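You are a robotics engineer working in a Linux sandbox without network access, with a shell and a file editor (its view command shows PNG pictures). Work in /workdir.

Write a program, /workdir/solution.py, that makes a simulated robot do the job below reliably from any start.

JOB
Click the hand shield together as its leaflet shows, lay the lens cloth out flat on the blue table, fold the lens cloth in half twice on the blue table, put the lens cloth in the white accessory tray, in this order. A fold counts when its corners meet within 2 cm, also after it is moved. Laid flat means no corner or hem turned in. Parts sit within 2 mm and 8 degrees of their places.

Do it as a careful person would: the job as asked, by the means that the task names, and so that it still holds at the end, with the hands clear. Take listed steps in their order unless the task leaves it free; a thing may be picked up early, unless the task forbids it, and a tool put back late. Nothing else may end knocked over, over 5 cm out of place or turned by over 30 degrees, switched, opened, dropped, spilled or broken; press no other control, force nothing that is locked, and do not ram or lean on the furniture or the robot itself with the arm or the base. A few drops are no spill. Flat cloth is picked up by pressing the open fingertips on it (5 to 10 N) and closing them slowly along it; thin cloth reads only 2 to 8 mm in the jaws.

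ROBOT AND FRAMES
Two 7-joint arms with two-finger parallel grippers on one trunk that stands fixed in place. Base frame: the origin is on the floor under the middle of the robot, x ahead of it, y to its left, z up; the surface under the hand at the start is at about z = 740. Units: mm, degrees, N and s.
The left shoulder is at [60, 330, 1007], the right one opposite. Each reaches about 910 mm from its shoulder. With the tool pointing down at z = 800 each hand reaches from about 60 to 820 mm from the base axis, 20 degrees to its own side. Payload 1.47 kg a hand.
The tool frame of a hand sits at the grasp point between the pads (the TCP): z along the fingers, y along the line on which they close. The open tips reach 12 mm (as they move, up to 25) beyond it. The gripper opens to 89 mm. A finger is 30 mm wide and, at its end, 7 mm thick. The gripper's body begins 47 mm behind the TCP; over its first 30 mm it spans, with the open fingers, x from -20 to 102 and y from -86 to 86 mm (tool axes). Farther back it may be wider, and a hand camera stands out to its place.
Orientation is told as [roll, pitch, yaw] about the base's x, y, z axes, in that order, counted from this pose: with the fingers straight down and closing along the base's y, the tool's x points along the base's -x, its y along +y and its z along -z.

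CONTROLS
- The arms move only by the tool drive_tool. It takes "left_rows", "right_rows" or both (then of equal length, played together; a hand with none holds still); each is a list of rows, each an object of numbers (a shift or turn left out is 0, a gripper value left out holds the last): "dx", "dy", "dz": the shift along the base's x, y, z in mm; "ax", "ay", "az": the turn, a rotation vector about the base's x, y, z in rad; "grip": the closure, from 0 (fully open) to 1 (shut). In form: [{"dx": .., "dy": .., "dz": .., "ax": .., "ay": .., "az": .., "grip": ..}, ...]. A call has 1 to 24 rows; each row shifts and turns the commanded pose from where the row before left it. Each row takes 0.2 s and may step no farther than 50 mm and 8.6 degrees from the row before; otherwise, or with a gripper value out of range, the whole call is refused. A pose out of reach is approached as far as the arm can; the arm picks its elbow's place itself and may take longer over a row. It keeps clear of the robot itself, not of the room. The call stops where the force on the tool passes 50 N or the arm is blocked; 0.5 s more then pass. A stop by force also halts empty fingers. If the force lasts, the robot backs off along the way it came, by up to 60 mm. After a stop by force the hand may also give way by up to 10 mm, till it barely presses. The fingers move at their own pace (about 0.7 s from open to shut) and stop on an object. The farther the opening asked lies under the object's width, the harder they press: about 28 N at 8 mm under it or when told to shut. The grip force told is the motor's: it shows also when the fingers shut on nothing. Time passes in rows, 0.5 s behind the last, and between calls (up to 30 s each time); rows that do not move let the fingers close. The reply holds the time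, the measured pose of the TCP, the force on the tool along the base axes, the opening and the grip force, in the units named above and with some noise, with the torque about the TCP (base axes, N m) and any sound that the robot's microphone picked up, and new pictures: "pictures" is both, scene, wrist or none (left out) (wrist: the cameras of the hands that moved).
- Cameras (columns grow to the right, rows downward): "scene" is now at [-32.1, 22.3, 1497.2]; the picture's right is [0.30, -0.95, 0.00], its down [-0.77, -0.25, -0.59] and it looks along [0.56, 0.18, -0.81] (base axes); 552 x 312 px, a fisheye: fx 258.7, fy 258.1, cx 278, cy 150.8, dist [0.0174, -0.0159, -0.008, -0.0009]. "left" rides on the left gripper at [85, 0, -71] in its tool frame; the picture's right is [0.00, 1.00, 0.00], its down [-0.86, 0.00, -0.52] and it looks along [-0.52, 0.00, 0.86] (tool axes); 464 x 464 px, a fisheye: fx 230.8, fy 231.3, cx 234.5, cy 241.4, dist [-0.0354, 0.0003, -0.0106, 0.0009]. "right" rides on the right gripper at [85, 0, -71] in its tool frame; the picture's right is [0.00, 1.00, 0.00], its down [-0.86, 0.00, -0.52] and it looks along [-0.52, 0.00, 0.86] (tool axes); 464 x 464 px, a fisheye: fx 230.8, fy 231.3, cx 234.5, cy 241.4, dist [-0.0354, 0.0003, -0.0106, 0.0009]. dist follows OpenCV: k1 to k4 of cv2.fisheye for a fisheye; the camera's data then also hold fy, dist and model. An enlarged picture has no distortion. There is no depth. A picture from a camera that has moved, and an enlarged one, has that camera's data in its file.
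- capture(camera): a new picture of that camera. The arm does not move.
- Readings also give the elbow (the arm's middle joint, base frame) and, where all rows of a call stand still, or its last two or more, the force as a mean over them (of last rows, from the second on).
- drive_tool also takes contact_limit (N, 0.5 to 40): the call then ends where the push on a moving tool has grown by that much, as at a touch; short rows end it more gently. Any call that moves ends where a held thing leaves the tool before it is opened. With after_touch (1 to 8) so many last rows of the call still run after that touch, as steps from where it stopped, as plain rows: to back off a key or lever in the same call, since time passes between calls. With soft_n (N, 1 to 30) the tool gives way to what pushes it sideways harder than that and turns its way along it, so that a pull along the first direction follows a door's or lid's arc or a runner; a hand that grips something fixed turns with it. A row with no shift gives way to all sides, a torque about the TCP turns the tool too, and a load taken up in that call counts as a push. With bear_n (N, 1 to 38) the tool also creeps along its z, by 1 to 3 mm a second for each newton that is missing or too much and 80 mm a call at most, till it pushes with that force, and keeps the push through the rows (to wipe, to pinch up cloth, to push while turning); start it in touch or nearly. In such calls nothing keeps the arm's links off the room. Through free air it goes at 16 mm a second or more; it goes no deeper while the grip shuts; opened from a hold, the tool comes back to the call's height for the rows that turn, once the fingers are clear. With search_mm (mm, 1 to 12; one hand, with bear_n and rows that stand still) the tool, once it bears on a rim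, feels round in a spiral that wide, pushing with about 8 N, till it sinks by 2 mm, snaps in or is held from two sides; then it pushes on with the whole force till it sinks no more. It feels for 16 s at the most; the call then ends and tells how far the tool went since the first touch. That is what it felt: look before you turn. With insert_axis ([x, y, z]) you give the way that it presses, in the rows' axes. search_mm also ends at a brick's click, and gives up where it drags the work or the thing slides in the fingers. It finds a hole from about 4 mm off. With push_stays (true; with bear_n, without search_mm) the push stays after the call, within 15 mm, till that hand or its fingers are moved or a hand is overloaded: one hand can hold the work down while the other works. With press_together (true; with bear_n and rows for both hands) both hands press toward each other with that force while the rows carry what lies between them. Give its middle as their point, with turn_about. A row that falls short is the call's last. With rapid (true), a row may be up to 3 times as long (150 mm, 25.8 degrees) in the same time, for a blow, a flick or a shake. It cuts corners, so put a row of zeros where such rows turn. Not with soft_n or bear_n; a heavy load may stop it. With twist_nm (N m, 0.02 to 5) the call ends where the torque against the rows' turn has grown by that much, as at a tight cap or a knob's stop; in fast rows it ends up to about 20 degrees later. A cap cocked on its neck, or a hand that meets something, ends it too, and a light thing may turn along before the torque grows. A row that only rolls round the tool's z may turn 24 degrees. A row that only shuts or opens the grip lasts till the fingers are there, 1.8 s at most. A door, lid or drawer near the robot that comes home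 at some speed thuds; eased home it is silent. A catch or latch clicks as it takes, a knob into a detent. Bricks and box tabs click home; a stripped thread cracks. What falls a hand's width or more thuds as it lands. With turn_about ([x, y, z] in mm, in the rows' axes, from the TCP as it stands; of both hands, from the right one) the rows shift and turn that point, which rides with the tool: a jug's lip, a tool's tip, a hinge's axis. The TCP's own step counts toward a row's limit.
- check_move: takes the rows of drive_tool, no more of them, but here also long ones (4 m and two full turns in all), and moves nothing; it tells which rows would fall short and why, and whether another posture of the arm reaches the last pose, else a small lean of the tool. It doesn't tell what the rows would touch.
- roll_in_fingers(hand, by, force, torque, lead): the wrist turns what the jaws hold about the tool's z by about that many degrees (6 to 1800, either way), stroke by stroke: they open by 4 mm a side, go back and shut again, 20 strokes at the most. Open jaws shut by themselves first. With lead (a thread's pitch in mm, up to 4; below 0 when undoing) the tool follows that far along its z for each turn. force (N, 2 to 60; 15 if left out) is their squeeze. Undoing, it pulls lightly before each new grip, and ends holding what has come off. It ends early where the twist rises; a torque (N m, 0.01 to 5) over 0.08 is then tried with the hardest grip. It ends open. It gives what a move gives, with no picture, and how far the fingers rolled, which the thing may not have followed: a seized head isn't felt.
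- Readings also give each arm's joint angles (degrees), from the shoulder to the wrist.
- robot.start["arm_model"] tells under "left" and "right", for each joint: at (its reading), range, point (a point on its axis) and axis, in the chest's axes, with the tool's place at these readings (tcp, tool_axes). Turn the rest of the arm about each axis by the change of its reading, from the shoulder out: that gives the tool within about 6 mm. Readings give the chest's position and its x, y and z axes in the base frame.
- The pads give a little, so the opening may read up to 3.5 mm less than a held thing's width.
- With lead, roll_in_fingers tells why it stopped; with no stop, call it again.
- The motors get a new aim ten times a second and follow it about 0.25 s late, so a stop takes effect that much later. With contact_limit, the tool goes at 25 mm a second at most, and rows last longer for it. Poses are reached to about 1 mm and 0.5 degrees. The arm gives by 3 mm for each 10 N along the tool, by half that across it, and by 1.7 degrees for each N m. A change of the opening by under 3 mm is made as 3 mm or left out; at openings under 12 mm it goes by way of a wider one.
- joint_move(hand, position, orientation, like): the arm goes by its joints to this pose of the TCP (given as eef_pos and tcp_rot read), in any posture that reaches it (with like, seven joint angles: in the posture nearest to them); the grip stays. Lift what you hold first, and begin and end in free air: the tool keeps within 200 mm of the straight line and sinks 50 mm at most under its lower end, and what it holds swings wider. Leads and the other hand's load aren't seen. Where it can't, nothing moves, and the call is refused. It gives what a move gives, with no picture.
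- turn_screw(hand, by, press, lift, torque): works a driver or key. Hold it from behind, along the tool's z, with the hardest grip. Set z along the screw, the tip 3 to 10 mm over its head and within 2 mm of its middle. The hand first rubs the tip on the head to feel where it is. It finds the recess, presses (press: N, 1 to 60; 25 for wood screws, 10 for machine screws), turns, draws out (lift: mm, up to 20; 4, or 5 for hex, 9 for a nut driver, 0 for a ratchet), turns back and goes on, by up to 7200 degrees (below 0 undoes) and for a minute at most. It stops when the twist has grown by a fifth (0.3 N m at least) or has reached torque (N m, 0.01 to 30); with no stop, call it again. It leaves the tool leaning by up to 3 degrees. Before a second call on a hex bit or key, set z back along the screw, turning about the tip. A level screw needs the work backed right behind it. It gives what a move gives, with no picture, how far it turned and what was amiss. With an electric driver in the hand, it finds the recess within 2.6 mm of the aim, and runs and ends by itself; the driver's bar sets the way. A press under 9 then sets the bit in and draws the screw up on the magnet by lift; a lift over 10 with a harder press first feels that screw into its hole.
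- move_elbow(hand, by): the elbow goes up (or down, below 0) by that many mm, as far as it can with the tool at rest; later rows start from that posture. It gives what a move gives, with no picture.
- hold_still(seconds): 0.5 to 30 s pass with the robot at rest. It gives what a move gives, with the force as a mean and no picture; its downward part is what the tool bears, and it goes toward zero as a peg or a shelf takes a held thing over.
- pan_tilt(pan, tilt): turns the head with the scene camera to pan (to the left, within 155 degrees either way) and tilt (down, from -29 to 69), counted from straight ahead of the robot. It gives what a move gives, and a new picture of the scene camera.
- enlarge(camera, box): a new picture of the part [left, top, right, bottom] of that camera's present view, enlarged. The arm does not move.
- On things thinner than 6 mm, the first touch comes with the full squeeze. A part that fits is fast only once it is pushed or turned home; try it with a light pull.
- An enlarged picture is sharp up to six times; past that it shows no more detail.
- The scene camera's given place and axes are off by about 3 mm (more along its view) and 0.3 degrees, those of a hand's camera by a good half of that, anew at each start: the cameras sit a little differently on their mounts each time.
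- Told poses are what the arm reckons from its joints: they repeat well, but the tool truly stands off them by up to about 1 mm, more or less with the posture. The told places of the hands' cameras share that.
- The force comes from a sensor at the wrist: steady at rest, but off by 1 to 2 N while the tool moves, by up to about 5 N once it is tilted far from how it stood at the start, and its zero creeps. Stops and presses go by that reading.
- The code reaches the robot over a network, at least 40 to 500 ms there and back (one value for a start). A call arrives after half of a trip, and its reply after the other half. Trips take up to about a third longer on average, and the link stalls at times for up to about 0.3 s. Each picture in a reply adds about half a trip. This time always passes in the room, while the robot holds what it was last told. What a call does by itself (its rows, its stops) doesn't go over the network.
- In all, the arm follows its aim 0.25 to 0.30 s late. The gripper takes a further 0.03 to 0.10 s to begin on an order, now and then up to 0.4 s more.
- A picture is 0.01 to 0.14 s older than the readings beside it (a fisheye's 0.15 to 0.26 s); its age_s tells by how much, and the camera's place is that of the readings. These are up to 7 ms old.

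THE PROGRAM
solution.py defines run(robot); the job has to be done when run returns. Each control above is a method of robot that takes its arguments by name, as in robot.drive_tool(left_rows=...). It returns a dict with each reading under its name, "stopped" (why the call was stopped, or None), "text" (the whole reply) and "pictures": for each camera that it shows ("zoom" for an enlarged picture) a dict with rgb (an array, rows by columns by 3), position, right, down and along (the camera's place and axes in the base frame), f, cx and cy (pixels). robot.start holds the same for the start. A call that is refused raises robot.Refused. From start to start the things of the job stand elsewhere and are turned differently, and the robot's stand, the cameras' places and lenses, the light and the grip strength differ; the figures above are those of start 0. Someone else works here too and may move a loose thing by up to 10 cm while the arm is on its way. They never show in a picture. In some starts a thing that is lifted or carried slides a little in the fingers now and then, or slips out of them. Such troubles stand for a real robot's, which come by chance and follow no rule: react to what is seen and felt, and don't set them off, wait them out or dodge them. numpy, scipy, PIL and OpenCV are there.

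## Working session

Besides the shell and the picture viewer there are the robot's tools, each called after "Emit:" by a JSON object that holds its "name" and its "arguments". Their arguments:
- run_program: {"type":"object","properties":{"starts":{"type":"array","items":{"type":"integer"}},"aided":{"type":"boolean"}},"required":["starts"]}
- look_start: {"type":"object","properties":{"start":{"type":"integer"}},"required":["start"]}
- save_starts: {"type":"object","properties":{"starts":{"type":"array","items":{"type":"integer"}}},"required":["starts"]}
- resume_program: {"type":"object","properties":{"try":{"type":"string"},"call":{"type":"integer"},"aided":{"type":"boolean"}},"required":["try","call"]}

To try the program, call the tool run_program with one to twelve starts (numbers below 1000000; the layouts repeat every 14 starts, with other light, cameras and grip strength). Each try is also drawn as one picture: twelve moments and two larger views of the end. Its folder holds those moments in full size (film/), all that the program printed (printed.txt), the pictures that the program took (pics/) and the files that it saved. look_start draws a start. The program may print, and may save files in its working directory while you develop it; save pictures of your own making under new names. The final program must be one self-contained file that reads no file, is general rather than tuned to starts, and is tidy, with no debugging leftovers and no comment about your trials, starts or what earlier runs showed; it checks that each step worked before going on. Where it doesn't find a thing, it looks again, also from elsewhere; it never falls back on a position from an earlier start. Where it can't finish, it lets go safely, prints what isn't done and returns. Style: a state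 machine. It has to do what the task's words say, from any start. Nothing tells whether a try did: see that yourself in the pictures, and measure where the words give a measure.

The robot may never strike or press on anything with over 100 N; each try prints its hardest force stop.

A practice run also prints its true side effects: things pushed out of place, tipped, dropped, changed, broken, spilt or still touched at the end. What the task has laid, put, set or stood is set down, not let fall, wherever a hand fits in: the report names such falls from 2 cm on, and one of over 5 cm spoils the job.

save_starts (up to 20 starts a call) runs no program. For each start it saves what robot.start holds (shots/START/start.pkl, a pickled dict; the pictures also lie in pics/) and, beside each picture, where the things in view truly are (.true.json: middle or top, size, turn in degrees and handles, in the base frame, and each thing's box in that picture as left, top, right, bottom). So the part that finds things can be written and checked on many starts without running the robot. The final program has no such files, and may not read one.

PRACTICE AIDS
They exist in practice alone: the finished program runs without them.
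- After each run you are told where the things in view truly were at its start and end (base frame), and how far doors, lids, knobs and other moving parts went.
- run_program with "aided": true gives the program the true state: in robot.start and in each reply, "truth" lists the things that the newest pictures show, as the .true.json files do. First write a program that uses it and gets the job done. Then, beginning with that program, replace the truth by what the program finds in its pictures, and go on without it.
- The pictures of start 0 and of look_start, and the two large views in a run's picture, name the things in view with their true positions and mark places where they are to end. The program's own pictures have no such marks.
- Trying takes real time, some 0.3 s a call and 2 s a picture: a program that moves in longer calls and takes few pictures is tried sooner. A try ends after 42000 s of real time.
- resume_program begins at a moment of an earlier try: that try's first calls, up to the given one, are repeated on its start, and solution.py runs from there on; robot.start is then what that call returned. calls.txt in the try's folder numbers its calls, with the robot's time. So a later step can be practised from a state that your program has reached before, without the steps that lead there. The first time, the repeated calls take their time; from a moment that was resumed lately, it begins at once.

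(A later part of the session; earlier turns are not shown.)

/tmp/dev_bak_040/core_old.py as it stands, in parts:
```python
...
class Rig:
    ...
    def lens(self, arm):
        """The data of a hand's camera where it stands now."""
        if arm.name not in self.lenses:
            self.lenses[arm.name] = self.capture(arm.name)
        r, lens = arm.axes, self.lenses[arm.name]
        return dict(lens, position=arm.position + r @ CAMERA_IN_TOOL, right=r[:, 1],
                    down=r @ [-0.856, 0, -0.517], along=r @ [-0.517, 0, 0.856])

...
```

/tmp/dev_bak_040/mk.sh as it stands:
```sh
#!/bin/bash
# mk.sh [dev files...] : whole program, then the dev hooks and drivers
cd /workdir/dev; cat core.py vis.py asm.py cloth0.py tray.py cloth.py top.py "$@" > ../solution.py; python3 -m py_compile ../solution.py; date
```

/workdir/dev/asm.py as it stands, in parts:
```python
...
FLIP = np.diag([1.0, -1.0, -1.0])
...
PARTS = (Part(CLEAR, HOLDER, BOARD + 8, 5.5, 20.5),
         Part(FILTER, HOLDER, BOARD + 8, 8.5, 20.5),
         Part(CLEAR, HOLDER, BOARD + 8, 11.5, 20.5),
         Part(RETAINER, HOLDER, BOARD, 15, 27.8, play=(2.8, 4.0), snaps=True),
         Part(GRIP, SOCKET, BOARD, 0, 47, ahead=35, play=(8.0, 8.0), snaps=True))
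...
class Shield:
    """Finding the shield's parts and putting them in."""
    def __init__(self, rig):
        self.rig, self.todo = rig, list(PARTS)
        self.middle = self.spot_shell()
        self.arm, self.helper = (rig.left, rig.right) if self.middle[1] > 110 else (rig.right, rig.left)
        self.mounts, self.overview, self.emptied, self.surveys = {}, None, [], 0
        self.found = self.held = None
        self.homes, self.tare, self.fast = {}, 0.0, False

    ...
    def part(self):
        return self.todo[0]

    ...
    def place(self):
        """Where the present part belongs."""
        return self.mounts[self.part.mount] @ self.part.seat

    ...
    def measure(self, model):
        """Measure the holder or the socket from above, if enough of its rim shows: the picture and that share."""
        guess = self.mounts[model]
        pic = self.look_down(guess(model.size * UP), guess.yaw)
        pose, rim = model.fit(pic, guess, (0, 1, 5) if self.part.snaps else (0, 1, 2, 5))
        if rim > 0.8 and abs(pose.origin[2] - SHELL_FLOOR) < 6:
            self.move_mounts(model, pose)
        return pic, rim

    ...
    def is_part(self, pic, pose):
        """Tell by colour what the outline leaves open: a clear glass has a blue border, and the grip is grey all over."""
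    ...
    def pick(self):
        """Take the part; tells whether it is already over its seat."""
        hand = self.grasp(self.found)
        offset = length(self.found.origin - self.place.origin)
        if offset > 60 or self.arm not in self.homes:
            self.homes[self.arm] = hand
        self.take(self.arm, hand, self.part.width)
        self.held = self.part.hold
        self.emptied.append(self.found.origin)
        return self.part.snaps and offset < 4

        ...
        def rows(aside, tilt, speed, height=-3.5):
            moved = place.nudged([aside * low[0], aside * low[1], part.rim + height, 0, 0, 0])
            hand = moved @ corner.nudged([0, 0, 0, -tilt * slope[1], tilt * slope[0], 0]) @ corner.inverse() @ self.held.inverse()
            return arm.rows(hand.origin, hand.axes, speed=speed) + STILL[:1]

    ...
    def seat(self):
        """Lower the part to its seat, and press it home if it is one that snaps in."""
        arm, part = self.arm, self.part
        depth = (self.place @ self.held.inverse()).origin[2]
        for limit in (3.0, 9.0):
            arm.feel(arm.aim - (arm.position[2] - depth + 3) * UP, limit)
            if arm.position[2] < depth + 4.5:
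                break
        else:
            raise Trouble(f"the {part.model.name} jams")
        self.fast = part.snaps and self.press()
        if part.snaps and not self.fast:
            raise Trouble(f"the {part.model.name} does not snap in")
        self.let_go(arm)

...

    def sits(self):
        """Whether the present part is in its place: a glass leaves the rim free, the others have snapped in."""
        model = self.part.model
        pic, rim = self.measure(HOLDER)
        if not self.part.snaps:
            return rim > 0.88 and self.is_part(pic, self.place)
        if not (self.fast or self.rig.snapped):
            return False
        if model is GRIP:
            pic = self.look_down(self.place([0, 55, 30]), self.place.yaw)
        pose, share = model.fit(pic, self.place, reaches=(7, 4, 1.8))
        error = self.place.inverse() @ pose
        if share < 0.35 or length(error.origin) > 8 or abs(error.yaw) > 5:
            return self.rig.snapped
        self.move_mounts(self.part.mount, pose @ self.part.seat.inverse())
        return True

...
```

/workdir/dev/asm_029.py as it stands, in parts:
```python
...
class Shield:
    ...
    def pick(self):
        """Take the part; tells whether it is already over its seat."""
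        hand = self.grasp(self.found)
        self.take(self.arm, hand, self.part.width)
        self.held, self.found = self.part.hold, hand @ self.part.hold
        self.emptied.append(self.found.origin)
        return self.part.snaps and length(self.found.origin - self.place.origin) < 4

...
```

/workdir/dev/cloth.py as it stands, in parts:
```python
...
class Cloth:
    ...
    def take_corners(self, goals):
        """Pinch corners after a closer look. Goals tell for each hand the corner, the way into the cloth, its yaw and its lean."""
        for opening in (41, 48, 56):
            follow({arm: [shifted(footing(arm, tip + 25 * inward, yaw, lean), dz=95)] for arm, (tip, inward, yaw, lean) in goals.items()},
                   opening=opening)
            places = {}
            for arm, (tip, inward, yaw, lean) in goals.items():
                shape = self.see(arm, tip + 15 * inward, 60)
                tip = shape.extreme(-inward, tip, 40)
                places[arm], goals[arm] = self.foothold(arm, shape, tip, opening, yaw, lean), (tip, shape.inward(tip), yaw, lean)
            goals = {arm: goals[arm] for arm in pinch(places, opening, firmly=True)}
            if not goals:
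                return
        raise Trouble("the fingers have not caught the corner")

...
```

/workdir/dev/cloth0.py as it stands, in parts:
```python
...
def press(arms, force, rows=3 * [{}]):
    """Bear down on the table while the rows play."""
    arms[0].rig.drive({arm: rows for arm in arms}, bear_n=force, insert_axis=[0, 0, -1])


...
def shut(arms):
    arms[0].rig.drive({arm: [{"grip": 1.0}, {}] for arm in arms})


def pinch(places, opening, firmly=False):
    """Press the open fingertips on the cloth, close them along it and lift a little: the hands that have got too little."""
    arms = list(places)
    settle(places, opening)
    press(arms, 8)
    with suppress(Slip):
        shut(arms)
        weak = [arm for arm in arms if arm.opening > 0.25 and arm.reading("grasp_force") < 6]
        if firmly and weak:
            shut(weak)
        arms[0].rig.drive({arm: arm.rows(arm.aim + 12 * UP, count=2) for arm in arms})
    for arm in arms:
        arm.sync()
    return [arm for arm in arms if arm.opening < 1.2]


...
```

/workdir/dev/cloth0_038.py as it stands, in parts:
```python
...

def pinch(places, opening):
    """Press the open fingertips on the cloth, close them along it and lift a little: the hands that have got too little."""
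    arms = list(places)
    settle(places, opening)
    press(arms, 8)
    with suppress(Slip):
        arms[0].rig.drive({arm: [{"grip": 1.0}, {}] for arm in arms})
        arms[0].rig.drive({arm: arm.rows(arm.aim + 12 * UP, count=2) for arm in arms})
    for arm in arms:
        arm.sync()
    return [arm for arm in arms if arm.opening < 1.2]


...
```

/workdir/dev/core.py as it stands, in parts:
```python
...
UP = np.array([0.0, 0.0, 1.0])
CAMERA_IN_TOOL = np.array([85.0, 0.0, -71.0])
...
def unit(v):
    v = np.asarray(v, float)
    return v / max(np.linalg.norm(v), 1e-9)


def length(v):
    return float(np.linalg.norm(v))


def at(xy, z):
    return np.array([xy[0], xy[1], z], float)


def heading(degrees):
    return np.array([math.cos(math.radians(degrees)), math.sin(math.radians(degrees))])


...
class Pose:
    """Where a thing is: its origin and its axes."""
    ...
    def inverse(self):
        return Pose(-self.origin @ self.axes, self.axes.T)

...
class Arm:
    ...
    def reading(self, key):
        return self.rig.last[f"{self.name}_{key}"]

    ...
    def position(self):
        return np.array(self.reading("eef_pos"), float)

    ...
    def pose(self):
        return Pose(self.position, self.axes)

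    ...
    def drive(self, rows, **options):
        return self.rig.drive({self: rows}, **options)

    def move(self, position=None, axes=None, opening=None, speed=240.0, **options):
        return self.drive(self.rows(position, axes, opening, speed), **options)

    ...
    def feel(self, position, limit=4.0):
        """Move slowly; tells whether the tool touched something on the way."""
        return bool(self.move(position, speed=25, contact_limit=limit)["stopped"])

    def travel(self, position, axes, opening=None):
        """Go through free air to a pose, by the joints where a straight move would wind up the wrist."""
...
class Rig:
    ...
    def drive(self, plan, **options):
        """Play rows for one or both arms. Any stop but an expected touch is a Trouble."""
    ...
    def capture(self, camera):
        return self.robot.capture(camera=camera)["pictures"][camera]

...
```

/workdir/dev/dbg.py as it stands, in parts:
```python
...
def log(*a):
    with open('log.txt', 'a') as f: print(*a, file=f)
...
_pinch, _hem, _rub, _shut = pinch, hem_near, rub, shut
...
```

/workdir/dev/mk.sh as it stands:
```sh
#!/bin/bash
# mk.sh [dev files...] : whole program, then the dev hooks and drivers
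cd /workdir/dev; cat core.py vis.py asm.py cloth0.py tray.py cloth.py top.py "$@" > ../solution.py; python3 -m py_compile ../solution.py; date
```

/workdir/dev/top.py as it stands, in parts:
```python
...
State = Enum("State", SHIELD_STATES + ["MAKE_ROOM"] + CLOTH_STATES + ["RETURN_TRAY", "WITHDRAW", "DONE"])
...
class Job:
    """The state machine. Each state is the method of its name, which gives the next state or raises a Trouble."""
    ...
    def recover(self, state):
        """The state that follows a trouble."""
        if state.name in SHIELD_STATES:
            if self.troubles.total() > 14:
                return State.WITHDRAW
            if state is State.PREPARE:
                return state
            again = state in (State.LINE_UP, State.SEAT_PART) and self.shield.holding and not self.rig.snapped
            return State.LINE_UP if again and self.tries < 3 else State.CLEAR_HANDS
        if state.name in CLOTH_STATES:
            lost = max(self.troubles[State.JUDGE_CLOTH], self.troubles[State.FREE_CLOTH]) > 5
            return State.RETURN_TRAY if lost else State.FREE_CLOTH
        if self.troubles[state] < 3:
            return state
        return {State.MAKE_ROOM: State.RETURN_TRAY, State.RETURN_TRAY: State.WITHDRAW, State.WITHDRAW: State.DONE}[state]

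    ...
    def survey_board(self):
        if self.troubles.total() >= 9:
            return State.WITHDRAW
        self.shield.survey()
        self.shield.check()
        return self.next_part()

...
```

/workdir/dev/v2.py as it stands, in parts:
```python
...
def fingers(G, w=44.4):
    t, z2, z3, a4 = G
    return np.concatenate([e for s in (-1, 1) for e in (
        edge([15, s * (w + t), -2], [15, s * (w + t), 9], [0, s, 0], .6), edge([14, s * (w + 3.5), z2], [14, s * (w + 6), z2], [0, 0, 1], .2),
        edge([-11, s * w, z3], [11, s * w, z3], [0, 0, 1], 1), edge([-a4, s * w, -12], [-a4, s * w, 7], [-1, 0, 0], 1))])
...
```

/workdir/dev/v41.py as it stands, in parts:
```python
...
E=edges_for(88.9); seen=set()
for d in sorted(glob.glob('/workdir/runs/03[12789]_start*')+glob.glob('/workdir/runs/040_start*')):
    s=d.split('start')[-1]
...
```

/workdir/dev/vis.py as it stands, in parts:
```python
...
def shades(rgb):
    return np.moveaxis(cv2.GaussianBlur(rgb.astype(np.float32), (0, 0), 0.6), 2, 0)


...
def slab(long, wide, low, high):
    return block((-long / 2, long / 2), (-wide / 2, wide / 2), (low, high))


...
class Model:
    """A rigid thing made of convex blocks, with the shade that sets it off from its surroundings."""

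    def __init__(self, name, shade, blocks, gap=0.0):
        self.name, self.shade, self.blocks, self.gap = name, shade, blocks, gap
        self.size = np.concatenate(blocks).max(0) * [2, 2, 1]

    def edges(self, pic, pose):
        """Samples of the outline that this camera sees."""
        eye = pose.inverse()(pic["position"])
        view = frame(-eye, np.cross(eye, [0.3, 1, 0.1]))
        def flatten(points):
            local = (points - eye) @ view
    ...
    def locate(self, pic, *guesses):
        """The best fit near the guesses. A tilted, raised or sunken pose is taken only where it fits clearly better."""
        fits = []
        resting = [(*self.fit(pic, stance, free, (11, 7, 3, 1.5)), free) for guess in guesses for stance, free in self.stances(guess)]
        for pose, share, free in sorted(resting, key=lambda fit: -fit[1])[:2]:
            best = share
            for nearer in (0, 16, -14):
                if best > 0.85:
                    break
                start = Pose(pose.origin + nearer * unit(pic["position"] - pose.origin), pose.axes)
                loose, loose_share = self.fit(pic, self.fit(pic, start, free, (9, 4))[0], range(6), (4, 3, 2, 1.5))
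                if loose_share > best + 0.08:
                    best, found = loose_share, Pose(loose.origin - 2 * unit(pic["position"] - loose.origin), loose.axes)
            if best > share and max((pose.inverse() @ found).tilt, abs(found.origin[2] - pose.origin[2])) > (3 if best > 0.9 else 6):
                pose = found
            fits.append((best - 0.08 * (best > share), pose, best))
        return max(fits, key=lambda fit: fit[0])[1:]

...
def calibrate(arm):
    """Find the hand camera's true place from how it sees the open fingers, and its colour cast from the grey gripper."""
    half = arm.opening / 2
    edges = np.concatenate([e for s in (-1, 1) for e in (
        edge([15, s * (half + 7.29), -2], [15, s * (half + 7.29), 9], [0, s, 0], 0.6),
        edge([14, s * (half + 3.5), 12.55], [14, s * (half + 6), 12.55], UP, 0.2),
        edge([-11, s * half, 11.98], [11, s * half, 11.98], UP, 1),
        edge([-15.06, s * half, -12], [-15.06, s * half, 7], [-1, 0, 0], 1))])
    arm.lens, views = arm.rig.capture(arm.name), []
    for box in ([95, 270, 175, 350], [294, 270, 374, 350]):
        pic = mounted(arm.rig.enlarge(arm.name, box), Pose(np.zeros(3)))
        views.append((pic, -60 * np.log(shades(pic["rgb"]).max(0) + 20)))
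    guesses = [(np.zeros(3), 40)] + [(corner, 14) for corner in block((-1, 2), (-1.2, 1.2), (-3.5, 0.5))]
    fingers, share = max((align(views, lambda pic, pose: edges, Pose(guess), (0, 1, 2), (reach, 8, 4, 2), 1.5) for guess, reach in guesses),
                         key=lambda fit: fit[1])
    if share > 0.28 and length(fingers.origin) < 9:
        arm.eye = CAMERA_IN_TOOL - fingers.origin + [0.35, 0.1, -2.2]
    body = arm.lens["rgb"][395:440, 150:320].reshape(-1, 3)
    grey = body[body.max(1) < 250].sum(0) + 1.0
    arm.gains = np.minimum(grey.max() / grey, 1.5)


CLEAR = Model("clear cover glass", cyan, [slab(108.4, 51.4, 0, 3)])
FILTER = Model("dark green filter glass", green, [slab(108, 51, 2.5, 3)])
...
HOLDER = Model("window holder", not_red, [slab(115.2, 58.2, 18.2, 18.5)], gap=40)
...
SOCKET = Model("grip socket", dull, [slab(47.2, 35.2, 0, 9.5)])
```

```bash
cd /workdir/dev; cp -r /workdir/dev /tmp/dev_bak_041; python3 - <<'E'
import re
def sub(f,a,b,n=1):
    s=open(f).read(); assert s.count(a)>=1,(f,a); open(f,'w').write(s.replace(a,b) if n==0 else s.replace(a,b,n))
# vision
sub('vis.py','''    """A rigid thing made of convex blocks, with the shade that sets it off from its surroundings."""

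    def __init__(self, name, shade, blocks, gap=0.0):
        self.name, self.shade, self.blocks, self.gap = name, shade, blocks, gap''','''    """A rigid thing made of convex blocks, with the shade that sets it off. A glowing rim makes it look so many mm nearer."""

    def __init__(self, name, shade, blocks, gap=0.0, glow=0.0):
        self.name, self.shade, self.blocks, self.gap, self.glow = name, shade, blocks, gap, glow''')
sub('vis.py','loose.origin - 2 * unit(','loose.origin - self.glow * unit(')
sub('vis.py','''            if best > share and max((pose.inverse() @ found).tilt, abs(found.origin[2] - pose.origin[2])) > (3 if best > 0.9 else 6):''',
'''            if best > share and ((pose.inverse() @ found).tilt > 5 or abs(found.origin[2] - pose.origin[2]) > (3 if best > 0.9 else 6)):''')
sub('vis.py','[slab(108.4, 51.4, 0, 3)])','[slab(108.4, 51.4, 0, 3)], glow=2)')
sub('vis.py','''    """Find the hand camera's true place from how it sees the open fingers, and its colour cast from the grey gripper."""''',
'''    """Find the hand camera's colour cast and dimness from the grey gripper, and its true place from the open fingers."""''')
sub('vis.py','''    arm.lens, views = arm.rig.capture(arm.name), []
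''','''    arm.lens, views = arm.rig.capture(arm.name), []
    grey = arm.lens["rgb"][395:440, 150:320].mean((0, 1)) + 1
    arm.gains = np.minimum(max(grey.max(), 195) / grey, 6)
''')
sub('vis.py','''-60 * np.log(shades(pic["rgb"]).max(0) + 20)))''','''-60 * np.log(shades(pic["rgb"] * arm.gains).max(0) + 20)))''')
sub('vis.py','''    body = arm.lens["rgb"][395:440, 150:320].reshape(-1, 3)
    grey = body[body.max(1) < 250].sum(0) + 1.0
    arm.gains = np.minimum(grey.max() / grey, 1.5)
''','')
sub('vis.py','''    grey = arm.lens["rgb"][395:440, 150:320].mean((0, 1)) + 1
''','''    body = arm.lens["rgb"][395:440, 150:320].reshape(-1, 3)
    grey = body[body.max(1) <= max(249, np.percentile(body.max(1), 5))].mean(0) + 1
''')
# assembly
sub('asm.py','''(0, 1, 5) if self.part.snaps else (0, 1, 2, 5))''','''(0, 1) if model is SOCKET else (0, 1, 5) if self.part.snaps else (0, 1, 2, 5))''')
sub('asm.py','''        offset = length(self.found.origin - self.place.origin)
        if offset > 60 or self.arm not in self.homes:
            self.homes[self.arm] = hand
''','''        self.homes.setdefault(self.arm, hand)
''')
sub('asm.py','''        return self.part.snaps and offset < 4''','''        return self.part.snaps and length(self.found.origin - self.place.origin) < 4''')
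sub('asm.py','''        self.fast = part.snaps and self.press()
        if part.snaps and not self.fast:''','''        self.seated = not part.snaps or self.press()
        if not self.seated:''')
sub('asm.py','self.fast','self.seated',0)
sub('asm.py','''    def sits(self):
        """Whether the present part is in its place: a glass leaves the rim free, the others have snapped in."""
        model = self.part.model
        pic, rim = self.measure(HOLDER)
        if not self.part.snaps:
            return rim > 0.88 and self.is_part(pic, self.place)
''','''    def bed_in(self):
        """Feel whether a glass that slipped over the holder lies on its seat, and rub it round lightly if the rim has caught it."""
        arm = self.arm
        for radius in (4, 7, 7, 0):
            hand = self.place @ Pose([0, 0, self.part.model.size[2] + 25], FLIP)
            arm.travel(hand.origin + 22 * UP, hand.axes, 20)
            arm.feel(hand.origin - 3 * UP, 2.5)
            caught = arm.position[2] > hand.origin[2] + 2.8
            if caught and radius:
                spiral = [arm.aim + at(radius * min(k / 36, (48 - k) / 12) * heading(40 * k), 0) for k in range(1, 49)]
                arm.drive([row for point in spiral for row in arm.rows(point, count=1)], bear_n=3)
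            arm.move(arm.aim + 45 * UP)
            if not caught:
                return True
            self.measure(HOLDER)
        return False

    def sits(self):
        """Whether the present part is in its place: a glass leaves the rim free, the others have snapped in."""
        model = self.part.model
        pic, rim = self.measure(HOLDER)
        if not self.part.snaps:
            return rim > 0.88 and self.is_part(pic, self.place) and (self.seated or self.bed_in())
''')
sub('asm.py','''        self.homes.setdefault(self.arm, hand)
''','''        self.homes.setdefault(self.arm, hand)
        self.seated = False
''')
sub('top.py','self.troubles.total() > 14','self.troubles.total() > 30')
sub('top.py','self.troubles.total() >= 9','self.troubles.total() >= 22')
# cloth: no re-squeeze, fixed stow
sub('cloth0.py','def pinch(places, opening, firmly=False):','def pinch(places, opening):')
sub('cloth0.py','''        weak = [arm for arm in arms if arm.opening > 0.25 and arm.reading("grasp_force") < 6]
        if firmly and weak:
            shut(weak)
''','')
sub('cloth.py',', firmly=True','',0)
sub('dbg.py','''def pinch(places, opening, firmly=False):
    r = _pinch(places, opening, firmly)''','''def pinch(places, opening):
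    r = _pinch(places, opening)''')
E
grep -n 't59\|t6[0-3]\| 59\.\| 6[0-3]\.' ../runs/041_start146/calls.txt | head; grep -n ' 14[4-7]\.' ../runs/041_start143/calls.txt | head; head -5 ../runs/041_start146/calls.txt; ls e*.py a*.py; grep -n "calib" ../runs/041_start146/log.txt ../runs/041_start143/log.txt
```

```text
47:47 60.3 s drive_tool
48:48 61.5 s drive_tool
108:108 145.2 s drive_tool
109:109 146.4 s drive_tool
1 0.1 s capture
2 0.2 s enlarge
3 0.3 s enlarge
4 0.7 s capture
5 0.7 s enlarge
a1.py
asm.py
asm_029.py
asm_only_032.py
e1.py
e10.py
e11.py
e12.py
e13.py
e14.py
e15.py
e16.py
e17.py
e18.py
e2.py
e20.py
e21.py
e22.py
e23.py
e24.py
e25.py
e3.py
e4.py
e5.py
e6.py
e7.py
e8.py
e9.py
edges.py
../runs/041_start146/log.txt:2:calib left [ 0.9  0.1 -1.5] [1.   1.03 1.12]
../runs/041_start146/log.txt:3:calib right [-3.8 -1.3  2.9] [1.   1.06 1.17]
../runs/041_start143/log.txt:2:calib left [ 0.6  2.  -0.8] [1.01 1.   1.01]
../runs/041_start143/log.txt:3:calib right [-1.   0.8  0.5] [1.01 1.   1.  ]
```

```bash
cd /workdir/dev; head -20 e20.py; cat > e26.py <<'E'
CASE = {'146': (1, [0.9, 0.1, -1.5], [1, 1.03, 1.12]), '143': (2, [0.6, 2, -0.8], [1.01, 1, 1.01])}[os.getcwd().split('start')[-1][:3]]
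class Trial(Job):
    def prepare(self):
        L = self.rig.left; L.lens = self.rig.capture('left'); L.eye = CAMERA_IN_TOOL + CASE[1]; L.gains = np.array(CASE[2])
        self.shield = Shield(self.rig); self.shield.todo = list(PARTS[CASE[0]:]); return State.SURVEY_BOARD
    def next_part(self):
        if len(self.shield.todo) < 5 - CASE[0]:
            self.shield.todo = list(PARTS[CASE[0]:]); log('again', self.shield.bed_in()); self.shield.measure(HOLDER); return State.DONE
        return Job.next_part(self)
def run(robot):
    Trial(robot).run()
E
./mk.sh dbg.py e26.py
```

```text
LOG_PARTS = False
def resumed(robot, k):
    base = pickle.load(open(f'/workdir/shots/{k}/start.pkl', 'rb')) if 'arm_model' not in robot.start else {}
    robot.start = {**base, **robot.start}
    if 'left_eef_pos' not in robot.start or base: robot.start.update(robot.drive_tool(left_rows=[{}]))
    return Rig(robot)
def run(robot):
    rig = resumed(robot, 2); L, R = rig.arms
    zone = Zone((320, 322.5)); SEEN['o'] = zone.origin
    L.drive(L.rows(opening=88.8) + STILL); calibrate(L); R.lens = rig.capture('right'); log('eye', L.eye - CAMERA_IN_TOOL)
    cloth, tray = Cloth(rig, zone), Tray(rig, zone)
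    def report():
        s = cloth.survey(); c = s.rectangle(); log('rect', np.round(c - zone.origin).tolist(), np.round(s.misfit(c), 1))
    report(); cloth.fold_once(); report(); cloth.fold_again(); report()
    tray.find(); tray.slide_to(tray.aside); tray.find()
    cloth.draw_into(tray.pose); tray.find(); see(L, tray.pose.origin[:2], 79)
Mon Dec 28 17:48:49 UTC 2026
```

Emit:
{"name": "resume_program", "arguments": {"try": "041_start146", "call": 48, "aided": true}}

```text
start 146: the program ran to its end; ended at 111 s after 28 calls; force stops 0; side effects: none; picture: runs/042_start146/film.png
truly, at the start (base frame, mm): clear cover glass middle [640.0, 12.0, 759.0], turned -90.0 degrees; dark green filter glass middle [560.0, 12.0, 759.0], turned -90.0 degrees; clear cover glass middle [480.0, 12.0, 759.0], turned -90.0 degrees; yellow glass retainer middle [393.0, -8.0, 756.0], turned -116.0 degrees; black shield grip middle [384.0, 205.0, 771.0], turned 0.0 degrees; lens cloth middle [473.0, 495.0, 757.0], its own corners [[466.0, 591.0, 741.0], [524.0, 494.0, 741.0], [419.0, 395.0, 741.0], [456.0, 423.0, 752.0]], 17% lying open; blue table top [670.0, 490.0, 740.0], turned -90.0 degrees; white accessory tray top [501.0, 779.0, 744.0], turned -111.0 degrees; hand shield middle [554.0, 208.0, 766.0], turned -90.0 degrees; short kitting board middle [520.0, 130.0, 749.0], turned -90.0 degrees; shield leaflet middle [817.0, 389.0, 873.0], turned -90.0 degrees
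truly, at the end (base frame, mm): clear cover glass middle [600.0, 207.0, 760.0], turned -90.0 degrees; dark green filter glass middle [599.0, 208.0, 763.0], turned -90.0 degrees; clear cover glass middle [480.0, 12.0, 759.0], turned -90.0 degrees; yellow glass retainer middle [393.0, -8.0, 756.0], turned -116.0 degrees; black shield grip middle [384.0, 205.0, 771.0], turned 0.0 degrees; lens cloth middle [473.0, 495.0, 757.0], its own corners [[466.0, 591.0, 741.0], [524.0, 494.0, 741.0], [419.0, 395.0, 741.0], [456.0, 423.0, 752.0]], 17% lying open; blue table top [670.0, 490.0, 740.0], turned -90.0 degrees; hand shield middle [553.0, 208.0, 766.0], turned -90.0 degrees; short kitting board middle [520.0, 130.0, 749.0], turned -90.0 degrees; shield leaflet middle [817.0, 389.0, 873.0], turned -90.0 degrees
Not done: put in the dark green filter glass; put in the clear cover glass; put in the yellow retainer; put in the black grip; lay the lens cloth out flat; fold it in half; fold it in half again; put it in the tray
```

```bash
cd /workdir/runs; sed -e 's/leaflet.*//' -e 's/ J\[.*\]//' -e 's/glass\[.*//' 042_start146/log.txt | grep -v 'share 0.[0-4]' | cut -c1-170
```

```text
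== SURVEY_BOARD t62
t64.8 l [430.3,125.0,1027.0] [0.2,8.1,179.9] F[-0.3,0.1,-0.1] T[-0.01,-0.04,0.0] w70.0/0.1  
  pic 001_survey cover[600,207,760]y-90t0 green[596,208,769]y-90t12 cover[480,12,759]y-90t0 
    fit red shell [562.3 207.4 753. ] yaw 179.5 moved [-4.1  -1.07  0.  ] [0.  0.  0.2] share 0.91
    fit red shell [554.2 207.5 753. ] yaw -0.5 moved [-4.01  1.04  0.  ] [0.  0.  0.2] share 0.99
    fit window holder [600.5 207.1 753. ] yaw -90.5 moved [-0.04  0.35  0.  ] [0. 0. 0.] share 0.99
    fit grip socket [501.4 208.  753. ] yaw -0.5 moved [1.26 0.01 0.  ] [0. 0. 0.] share 0.88
t68.3 l [601.1,290.8,860.2] [0.4,0.1,89.6] F[-0.2,-0.2,-0.1] T[0.03,-0.03,0.0] w70.0/0.0  
  pic 002_measure cover[600,207,760]y-90t0 green[596,208,769]y-90t12 cover[480,12,759]y-90t0 
    fit window holder [600.8 207.  753.7] yaw -90.4 moved [0.11 0.67 0.66] [0.  0.  0.1] share 1.00
t70.0 l [600.9,205.8,811.7] [0.2,0.0,89.7] F[-0.1,0.1,0.2] T[-0.01,-0.02,0.0] w19.6/0.1  
t71.5 l [600.7,204.9,797.6] [0.2,0.0,89.7] F[0.2,0.2,1.1] T[0.05,0.0,-0.01] w19.6/0.1 stopped in row 5 (left hand): the force on the tool changed by as much 
t76.9 l [599.8,205.7,797.1] [0.2,-0.1,89.8] F[0.8,2.0,3.5] T[0.04,0.01,-0.03] w19.6/0.0  
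t82.3 l [601.1,206.3,797.1] [0.2,0.0,89.7] F[1.1,0.0,2.8] T[0.02,0.02,-0.01] w19.2/0.1  
t83.2 l [600.9,206.9,841.8] [0.2,0.1,89.7] F[-0.2,0.0,0.0] T[0.01,-0.03,-0.01] w19.6/0.1  
t84.6 l [601.0,292.1,860.2] [0.2,0.1,89.7] F[0.0,0.1,0.0] T[-0.02,0.0,-0.01] w19.6/0.1  
  pic 003_measure cover[599,207,760]y-90t0 green[597,207,769]y-90t12 cover[480,12,759]y-90t0 
    fit window holder [600.8 206.6 753.5] yaw -90.5 moved [ 0.38 -0.01 -0.18] [ 0.   0.  -0.1] share 1.00
t86.3 l [600.3,206.3,811.2] [0.1,0.1,89.4] F[0.3,0.3,0.3] T[-0.04,0.04,-0.01] w19.6/0.1  
t87.8 l [600.7,205.7,797.7] [0.1,0.1,89.4] F[0.8,0.2,1.2] T[-0.02,0.04,-0.02] w19.2/0.0 stopped in row 5 (left hand): the force on the tool changed by as much 
t93.1 l [598.0,203.6,797.9] [0.1,0.0,89.5] F[0.7,2.1,3.1] T[0.0,-0.02,-0.02] w19.2/0.0  
t98.5 l [601.0,206.3,790.1] [0.0,0.1,89.4] F[0.8,0.1,2.7] T[0.03,-0.04,-0.01] w19.6/0.6  
t99.4 l [600.6,206.6,834.7] [0.0,0.1,89.4] F[0.3,-0.1,0.5] T[0.02,0.05,0.0] w19.6/0.1  
t100.8 l [601.1,291.7,859.8] [0.1,0.1,89.4] F[-0.1,0.0,0.0] T[0.01,-0.01,0.0] w19.6/0.0  
  pic 004_measure cover[600,207,760]y-90t0 green[599,208,763]y-90t0 cover[480,12,759]y-90t0 
    fit window holder [601.  206.8 753.6] yaw -90.5 moved [-0.18  0.14  0.13] [0. 0. 0.] share 1.00
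t102.5 l [600.4,206.4,811.5] [0.0,0.0,89.5] F[0.2,-0.1,0.2] T[0.03,0.03,-0.01] w19.6/0.1  
t104.3 l [600.8,206.1,790.0] [0.0,0.0,89.5] F[0.5,0.1,1.0] T[0.0,0.05,0.0] w19.6/0.3 stopped in row 5 (left hand): the force on the tool changed by as much 
t105.2 l [600.3,206.8,835.3] [0.0,0.0,89.5] F[0.0,-0.4,0.0] T[0.06,0.01,-0.01] w19.6/0.0  
t106.4 l [600.6,207.3,811.6] [0.0,0.0,89.5] F[0.0,-0.1,0.1] T[0.01,0.02,0.0] w19.6/0.1  
t108.3 l [601.0,207.8,790.0] [0.0,0.0,89.5] F[0.1,-0.2,0.8] T[0.04,0.0,0.0] w19.6/0.1 stopped in row 5 (left hand): the force on the tool changed by as much 
t109.0 l [600.1,207.0,834.5] [0.0,0.0,89.4] F[-0.1,0.0,-0.2] T[0.0,0.0,0.0] w19.6/0.2  
again True
t110.4 l [601.5,291.6,861.8] [0.0,0.0,89.5] F[0.6,-0.3,0.1] T[0.05,0.09,-0.01] w19.6/0.1  
  pic 005_measure cover[600,207,760]y-90t0 green[599,208,763]y-90t0 cover[480,12,759]y-90t0 
    fit window holder [601.  206.8 753.7] yaw -90.5 moved [-0.    0.07  0.07] [ 0.  0. -0.] share 1.00
```

```bash
cd /workdir/dev; sed -i 's/for radius in (4, 7, 7, 0):/for radius in (7, 8, 9, 0):/' asm.py; ./mk.sh dbg.py e26.py
```

```text
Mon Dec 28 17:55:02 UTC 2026
```

Emit:
{"name": "resume_program", "arguments": {"try": "041_start143", "call": 109, "aided": true}}

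```text
start 143: the program ran to its end; ended at 179 s after 21 calls; force stops 0; side effects: none; picture: runs/043_start143/film.png
truly, at the start (base frame, mm): clear cover glass middle [640.0, 12.0, 759.0], turned -90.0 degrees; dark green filter glass middle [560.0, 12.0, 759.0], turned -90.0 degrees; clear cover glass middle [480.0, 12.0, 759.0], turned -90.0 degrees; yellow glass retainer middle [374.0, -32.0, 756.0], turned -180.0 degrees; black shield grip middle [384.0, 205.0, 771.0], turned 0.0 degrees; lens cloth middle [537.0, 446.0, 756.0], its own corners [[516.0, 540.0, 741.0], [587.0, 472.0, 741.0], [502.0, 330.0, 750.0], [447.0, 358.0, 741.0]], 27% lying open; blue table top [670.0, 490.0, 740.0], turned -90.0 degrees; white accessory tray top [560.0, 733.0, 744.0], turned -90.0 degrees; hand shield middle [553.0, 208.0, 766.0], turned -90.0 degrees; short kitting board middle [520.0, 130.0, 749.0], turned -90.0 degrees; shield leaflet middle [821.0, 439.0, 873.0], turned -86.0 degrees
truly, at the end (base frame, mm): dark green filter glass middle [598.0, 207.0, 763.0], turned -90.0 degrees; clear cover glass middle [598.0, 208.0, 766.0], turned -90.0 degrees; yellow glass retainer middle [374.0, -32.0, 756.0], turned -180.0 degrees; black shield grip middle [384.0, 205.0, 771.0], turned 0.0 degrees; lens cloth middle [537.0, 446.0, 756.0], its own corners [[516.0, 540.0, 741.0], [587.0, 472.0, 741.0], [502.0, 330.0, 750.0], [447.0, 358.0, 741.0]], 27% lying open; blue table top [670.0, 490.0, 740.0], turned -90.0 degrees; hand shield middle [551.0, 208.0, 766.0], turned -90.0 degrees; short kitting board middle [520.0, 130.0, 749.0], turned -90.0 degrees; shield leaflet middle [821.0, 439.0, 873.0], turned -86.0 degrees
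Not done: put in the clear cover glass; put in the yellow retainer; put in the black grip; lay the lens cloth out flat; fold it in half; fold it in half again; put it in the tray
```

```bash
cd /workdir/runs; sed -e 's/leaflet.*//' -e 's/ J\[.*\]//' -e 's/glass\[.*//' 043_start143/log.txt | grep -v 'share 0.[0-4]' | cut -c1-150
```

```text
== SURVEY_BOARD t146
t149.8 l [419.0,125.3,1027.5] [0.1,8.1,179.9] F[-0.4,-0.7,0.9] T[0.1,-0.04,0.03] w70.6/0.1  
  pic 001_survey cover[598,207,760]y-90t0 green[598,207,763]y-90t0 cover[597,205,773]y-89t0 
    fit red shell [558.6 208.9 753. ] yaw 179.3 moved [-4.14  1.31  0.  ] [ 0.   0.  -0.7] share 0.90
    fit red shell [550.1 209.  753. ] yaw -0.7 moved [-4.39 -1.21  0.  ] [ 0.   0.  -0.7] share 0.99
    fit window holder [596.7 207.9 753. ] yaw -90.7 moved [0.51 0.61 0.  ] [0. 0. 0.] share 0.98
    fit grip socket [497.9 209.3 753. ] yaw -0.7 moved [ 1.82 -0.23  0.  ] [0. 0. 0.] share 0.92
t153.3 l [596.4,293.7,859.7] [0.0,-0.2,89.1] F[-0.4,-0.5,0.3] T[0.06,-0.06,0.01] w70.6/0.1  
  pic 002_measure cover[598,207,760]y-90t0 green[598,207,763]y-90t0 cover[597,205,773]y-89t0 
    fit window holder [597.1 207.2 753.6] yaw -90.5 moved [1.25 1.04 0.61] [0.  0.  0.2] share 0.97
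t155.0 l [596.9,206.7,815.6] [0.2,-0.1,89.4] F[-0.1,-0.5,0.8] T[0.06,-0.01,0.0] w20.5/0.0  
t156.5 l [596.5,206.7,799.7] [0.3,-0.1,89.4] F[0.0,-0.3,1.3] T[0.05,0.0,0.0] w20.5/0.0 stopped in row 5 (left hand): the force on the tool changed by 
t161.9 l [594.2,204.7,792.2] [0.1,-0.1,89.5] F[-1.4,1.9,4.2] T[0.11,0.04,0.0] w20.5/0.0  
t167.3 l [596.5,206.8,792.2] [0.1,0.0,89.3] F[-0.4,-0.6,2.8] T[0.07,-0.05,0.0] w20.5/0.5  
t168.2 l [596.3,206.9,836.6] [0.0,0.0,89.3] F[-0.2,-0.5,0.6] T[0.08,-0.04,0.01] w20.5/0.0  
t169.6 l [597.8,292.5,861.2] [-0.1,-0.2,89.6] F[-0.2,-0.3,0.5] T[0.04,-0.04,-0.01] w20.5/0.0  
  pic 003_measure cover[598,206,760]y-90t0 green[598,207,763]y-90t0 cover[598,208,766]y-90t0 
    fit window holder [597.4 207.4 753. ] yaw -90.6 moved [-0.22  0.24 -0.63] [ 0.   0.  -0.2] share 1.00
t171.3 l [597.5,207.1,814.3] [-0.1,-0.2,89.6] F[0.2,-0.4,0.5] T[0.05,0.02,0.01] w20.5/0.1  
t173.2 l [597.3,206.4,792.6] [-0.1,-0.2,89.6] F[-0.3,-0.3,0.8] T[0.06,-0.05,0.0] w20.5/0.2 stopped in row 5 (left hand): the force on the tool changed
t174.1 l [597.5,207.6,837.8] [-0.2,-0.2,89.6] F[-0.1,-0.5,0.8] T[0.07,-0.03,0.0] w20.5/0.0  
t175.3 l [597.8,208.6,813.9] [0.2,-0.1,89.1] F[0.3,-0.3,0.5] T[0.03,0.04,0.01] w20.5/0.0  
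t177.1 l [597.7,207.4,792.5] [0.2,-0.1,89.1] F[-0.1,-0.2,1.2] T[0.02,0.0,0.01] w20.5/0.2 stopped in row 5 (left hand): the force on the tool changed b
t177.9 l [597.4,207.7,837.0] [0.1,-0.1,89.0] F[0.2,-0.7,0.4] T[0.08,0.03,0.01] w20.5/0.0  
again True
t179.3 l [598.4,293.7,861.1] [0.0,0.1,89.5] F[-0.1,0.0,0.6] T[-0.02,-0.03,0.0] w20.5/0.1  
  pic 004_measure cover[598,206,760]y-90t0 green[598,207,763]y-90t0 cover[598,208,766]y-90t0 
    fit window holder [597.4 207.4 752.7] yaw -90.7 moved [ 0.03  0.02 -0.31] [ 0.  0. -0.] share 1.00
```

```bash
cd /workdir/runs; for d in 041_start*; do grep -H '  K ' $d/log.txt | sed -e 's/041_start//' -e 's/.log.txt: *K//' -e 's/, /,/g' | cut -c1-170; done; grep -H -E '  K |packet' 040_start*/log.txt | sed -e 's/040_start//' -e 's/.log.txt: *//' -e 's/, /,/g' | cut -c1-170 | head -30
```

```text
144 flat [[17,34,1],[14,323,5],[311,42,16],[306,330,3]] all 414 {}
144 strip [[-4,172,2],[290,212,5],[-5,174,1],[289,207,1]] all 297 {'ok': True}
144 lifted [[18,177,3],[260,216,6],[19,178,2],[261,210,1]] all 245 {'w': [2.0,3.3],'g': [3.8,27.6]}
144 hung [[-24,163,-56],[-6,174,-56],[-18,169,-59],[-17,164,-61]] all 21 {'w': [2.0,3.3]}
144 packet [[49,172,3],[55,173,1],[50,175,2],[51,166,1]] all 9 {'ok': True}
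144 stowed [[57,173,3],[58,174,1],[53,176,2],[53,166,1]] all 10 {'how': (19,32),'ok': False}
145 flat [[16,38,5],[16,325,9],[309,31,7],[308,325,1]] all 415 {}
145 strip [[-2,174,9],[288,210,8],[-11,173,1],[283,207,2]] all 301 {'ok': True}
145 lifted [[28,185,7],[255,218,9],[18,186,1],[271,203,2]] all 254 {'w': [2.1,2.1],'g': [4.8,28.6]}
145 hung [[-28,181,-38],[-5,187,-42],[-64,38,-114],[-25,7,-112]] all 194 {'w': [2.1,2.1]}
145 packet [[65,180,7],[66,186,1],[-15,26,0],[-1,3,1]] all 195 {'ok': False}
145 flat [[14,43,1],[19,328,1],[305,34,1],[311,330,7]] all 413 {}
145 strip [[0,172,1],[286,209,2],[-5,169,1],[289,210,1]] all 297 {'ok': True}
145 lifted [[22,174,1],[267,201,1],[16,167,2],[280,196,1]] all 266 {'w': [2.7,2.4],'g': [3.3,3.8]}
145 hung [[-37,166,-50],[-18,158,-58],[-39,53,-107],[-18,141,-75]] all 127 {'w': [2.7,2.4]}
145 packet [[60,179,4],[58,169,9],[-4,76,5],[37,149,12]] all 121 {'ok': False}
146 flat [[15,38,1],[10,321,1],[308,36,1],[304,328,3]] all 412 {}
146 strip [[-4,174,2],[285,215,1],[-11,168,2],[281,212,1]] all 300 {'ok': True}
146 lifted [[17,173,2],[257,216,1],[11,168,2],[269,207,1]] all 261 {'w': [1.8,2.1],'g': [28.2,27.8]}
146 hung [[-24,160,-53],[-22,164,-54],[-34,98,-92],[-30,-2,-101]] all 173 {'w': [1.8,2.1]}
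146 packet [[50,170,3],[58,179,5],[15,120,1],[-5,2,15]] all 188 {'ok': False}
146 flat [[15,34,1],[14,323,7],[308,29,8],[302,322,9]] all 416 {}
146 strip [[-8,170,1],[283,212,5],[-18,160,0],[274,209,1]] all 305 {'ok': True}
146 lifted [[21,179,1],[245,219,7],[6,170,1],[251,212,1]] all 249 {'w': [1.8,3.5],'g': [28.2,8.9]}
146 hung [[-23,174,-42],[-15,177,-53],[-25,168,-62],[-23,160,-61]] all 24 {'w': [1.8,3.5]}
146 packet [[62,181,2],[49,171,1],[44,171,1],[46,161,2]] all 26 {'ok': True}
146 stowed [[203,453,8],[222,460,5],[222,460,8],[223,467,7]] all 24 {'how': (27,46),'ok': True}
147 flat [[27,17,16],[3,303,7],[311,37,6],[295,325,2]] all 409 {}
147 strip [[8,174,18],[295,209,5],[3,167,1],[293,196,1]] all 295 {'ok': True}
147 lifted [[33,178,19],[270,209,7],[27,172,1],[271,197,1]] all 246 {'w': [3.2,3.2],'g': [4.0,28.1]}
147 hung [[-38,163,-49],[-5,168,-59],[-23,159,-59],[-12,160,-60]] all 35 {'w': [3.2,3.2]}
147 packet [[60,169,24],[61,178,1],[55,169,4],[55,170,3]] all 25 {'ok': True}
147 stowed [[163,85,23],[137,89,1],[157,78,5],[144,81,5]] all 34 {'how': (19,32),'ok': False}
```

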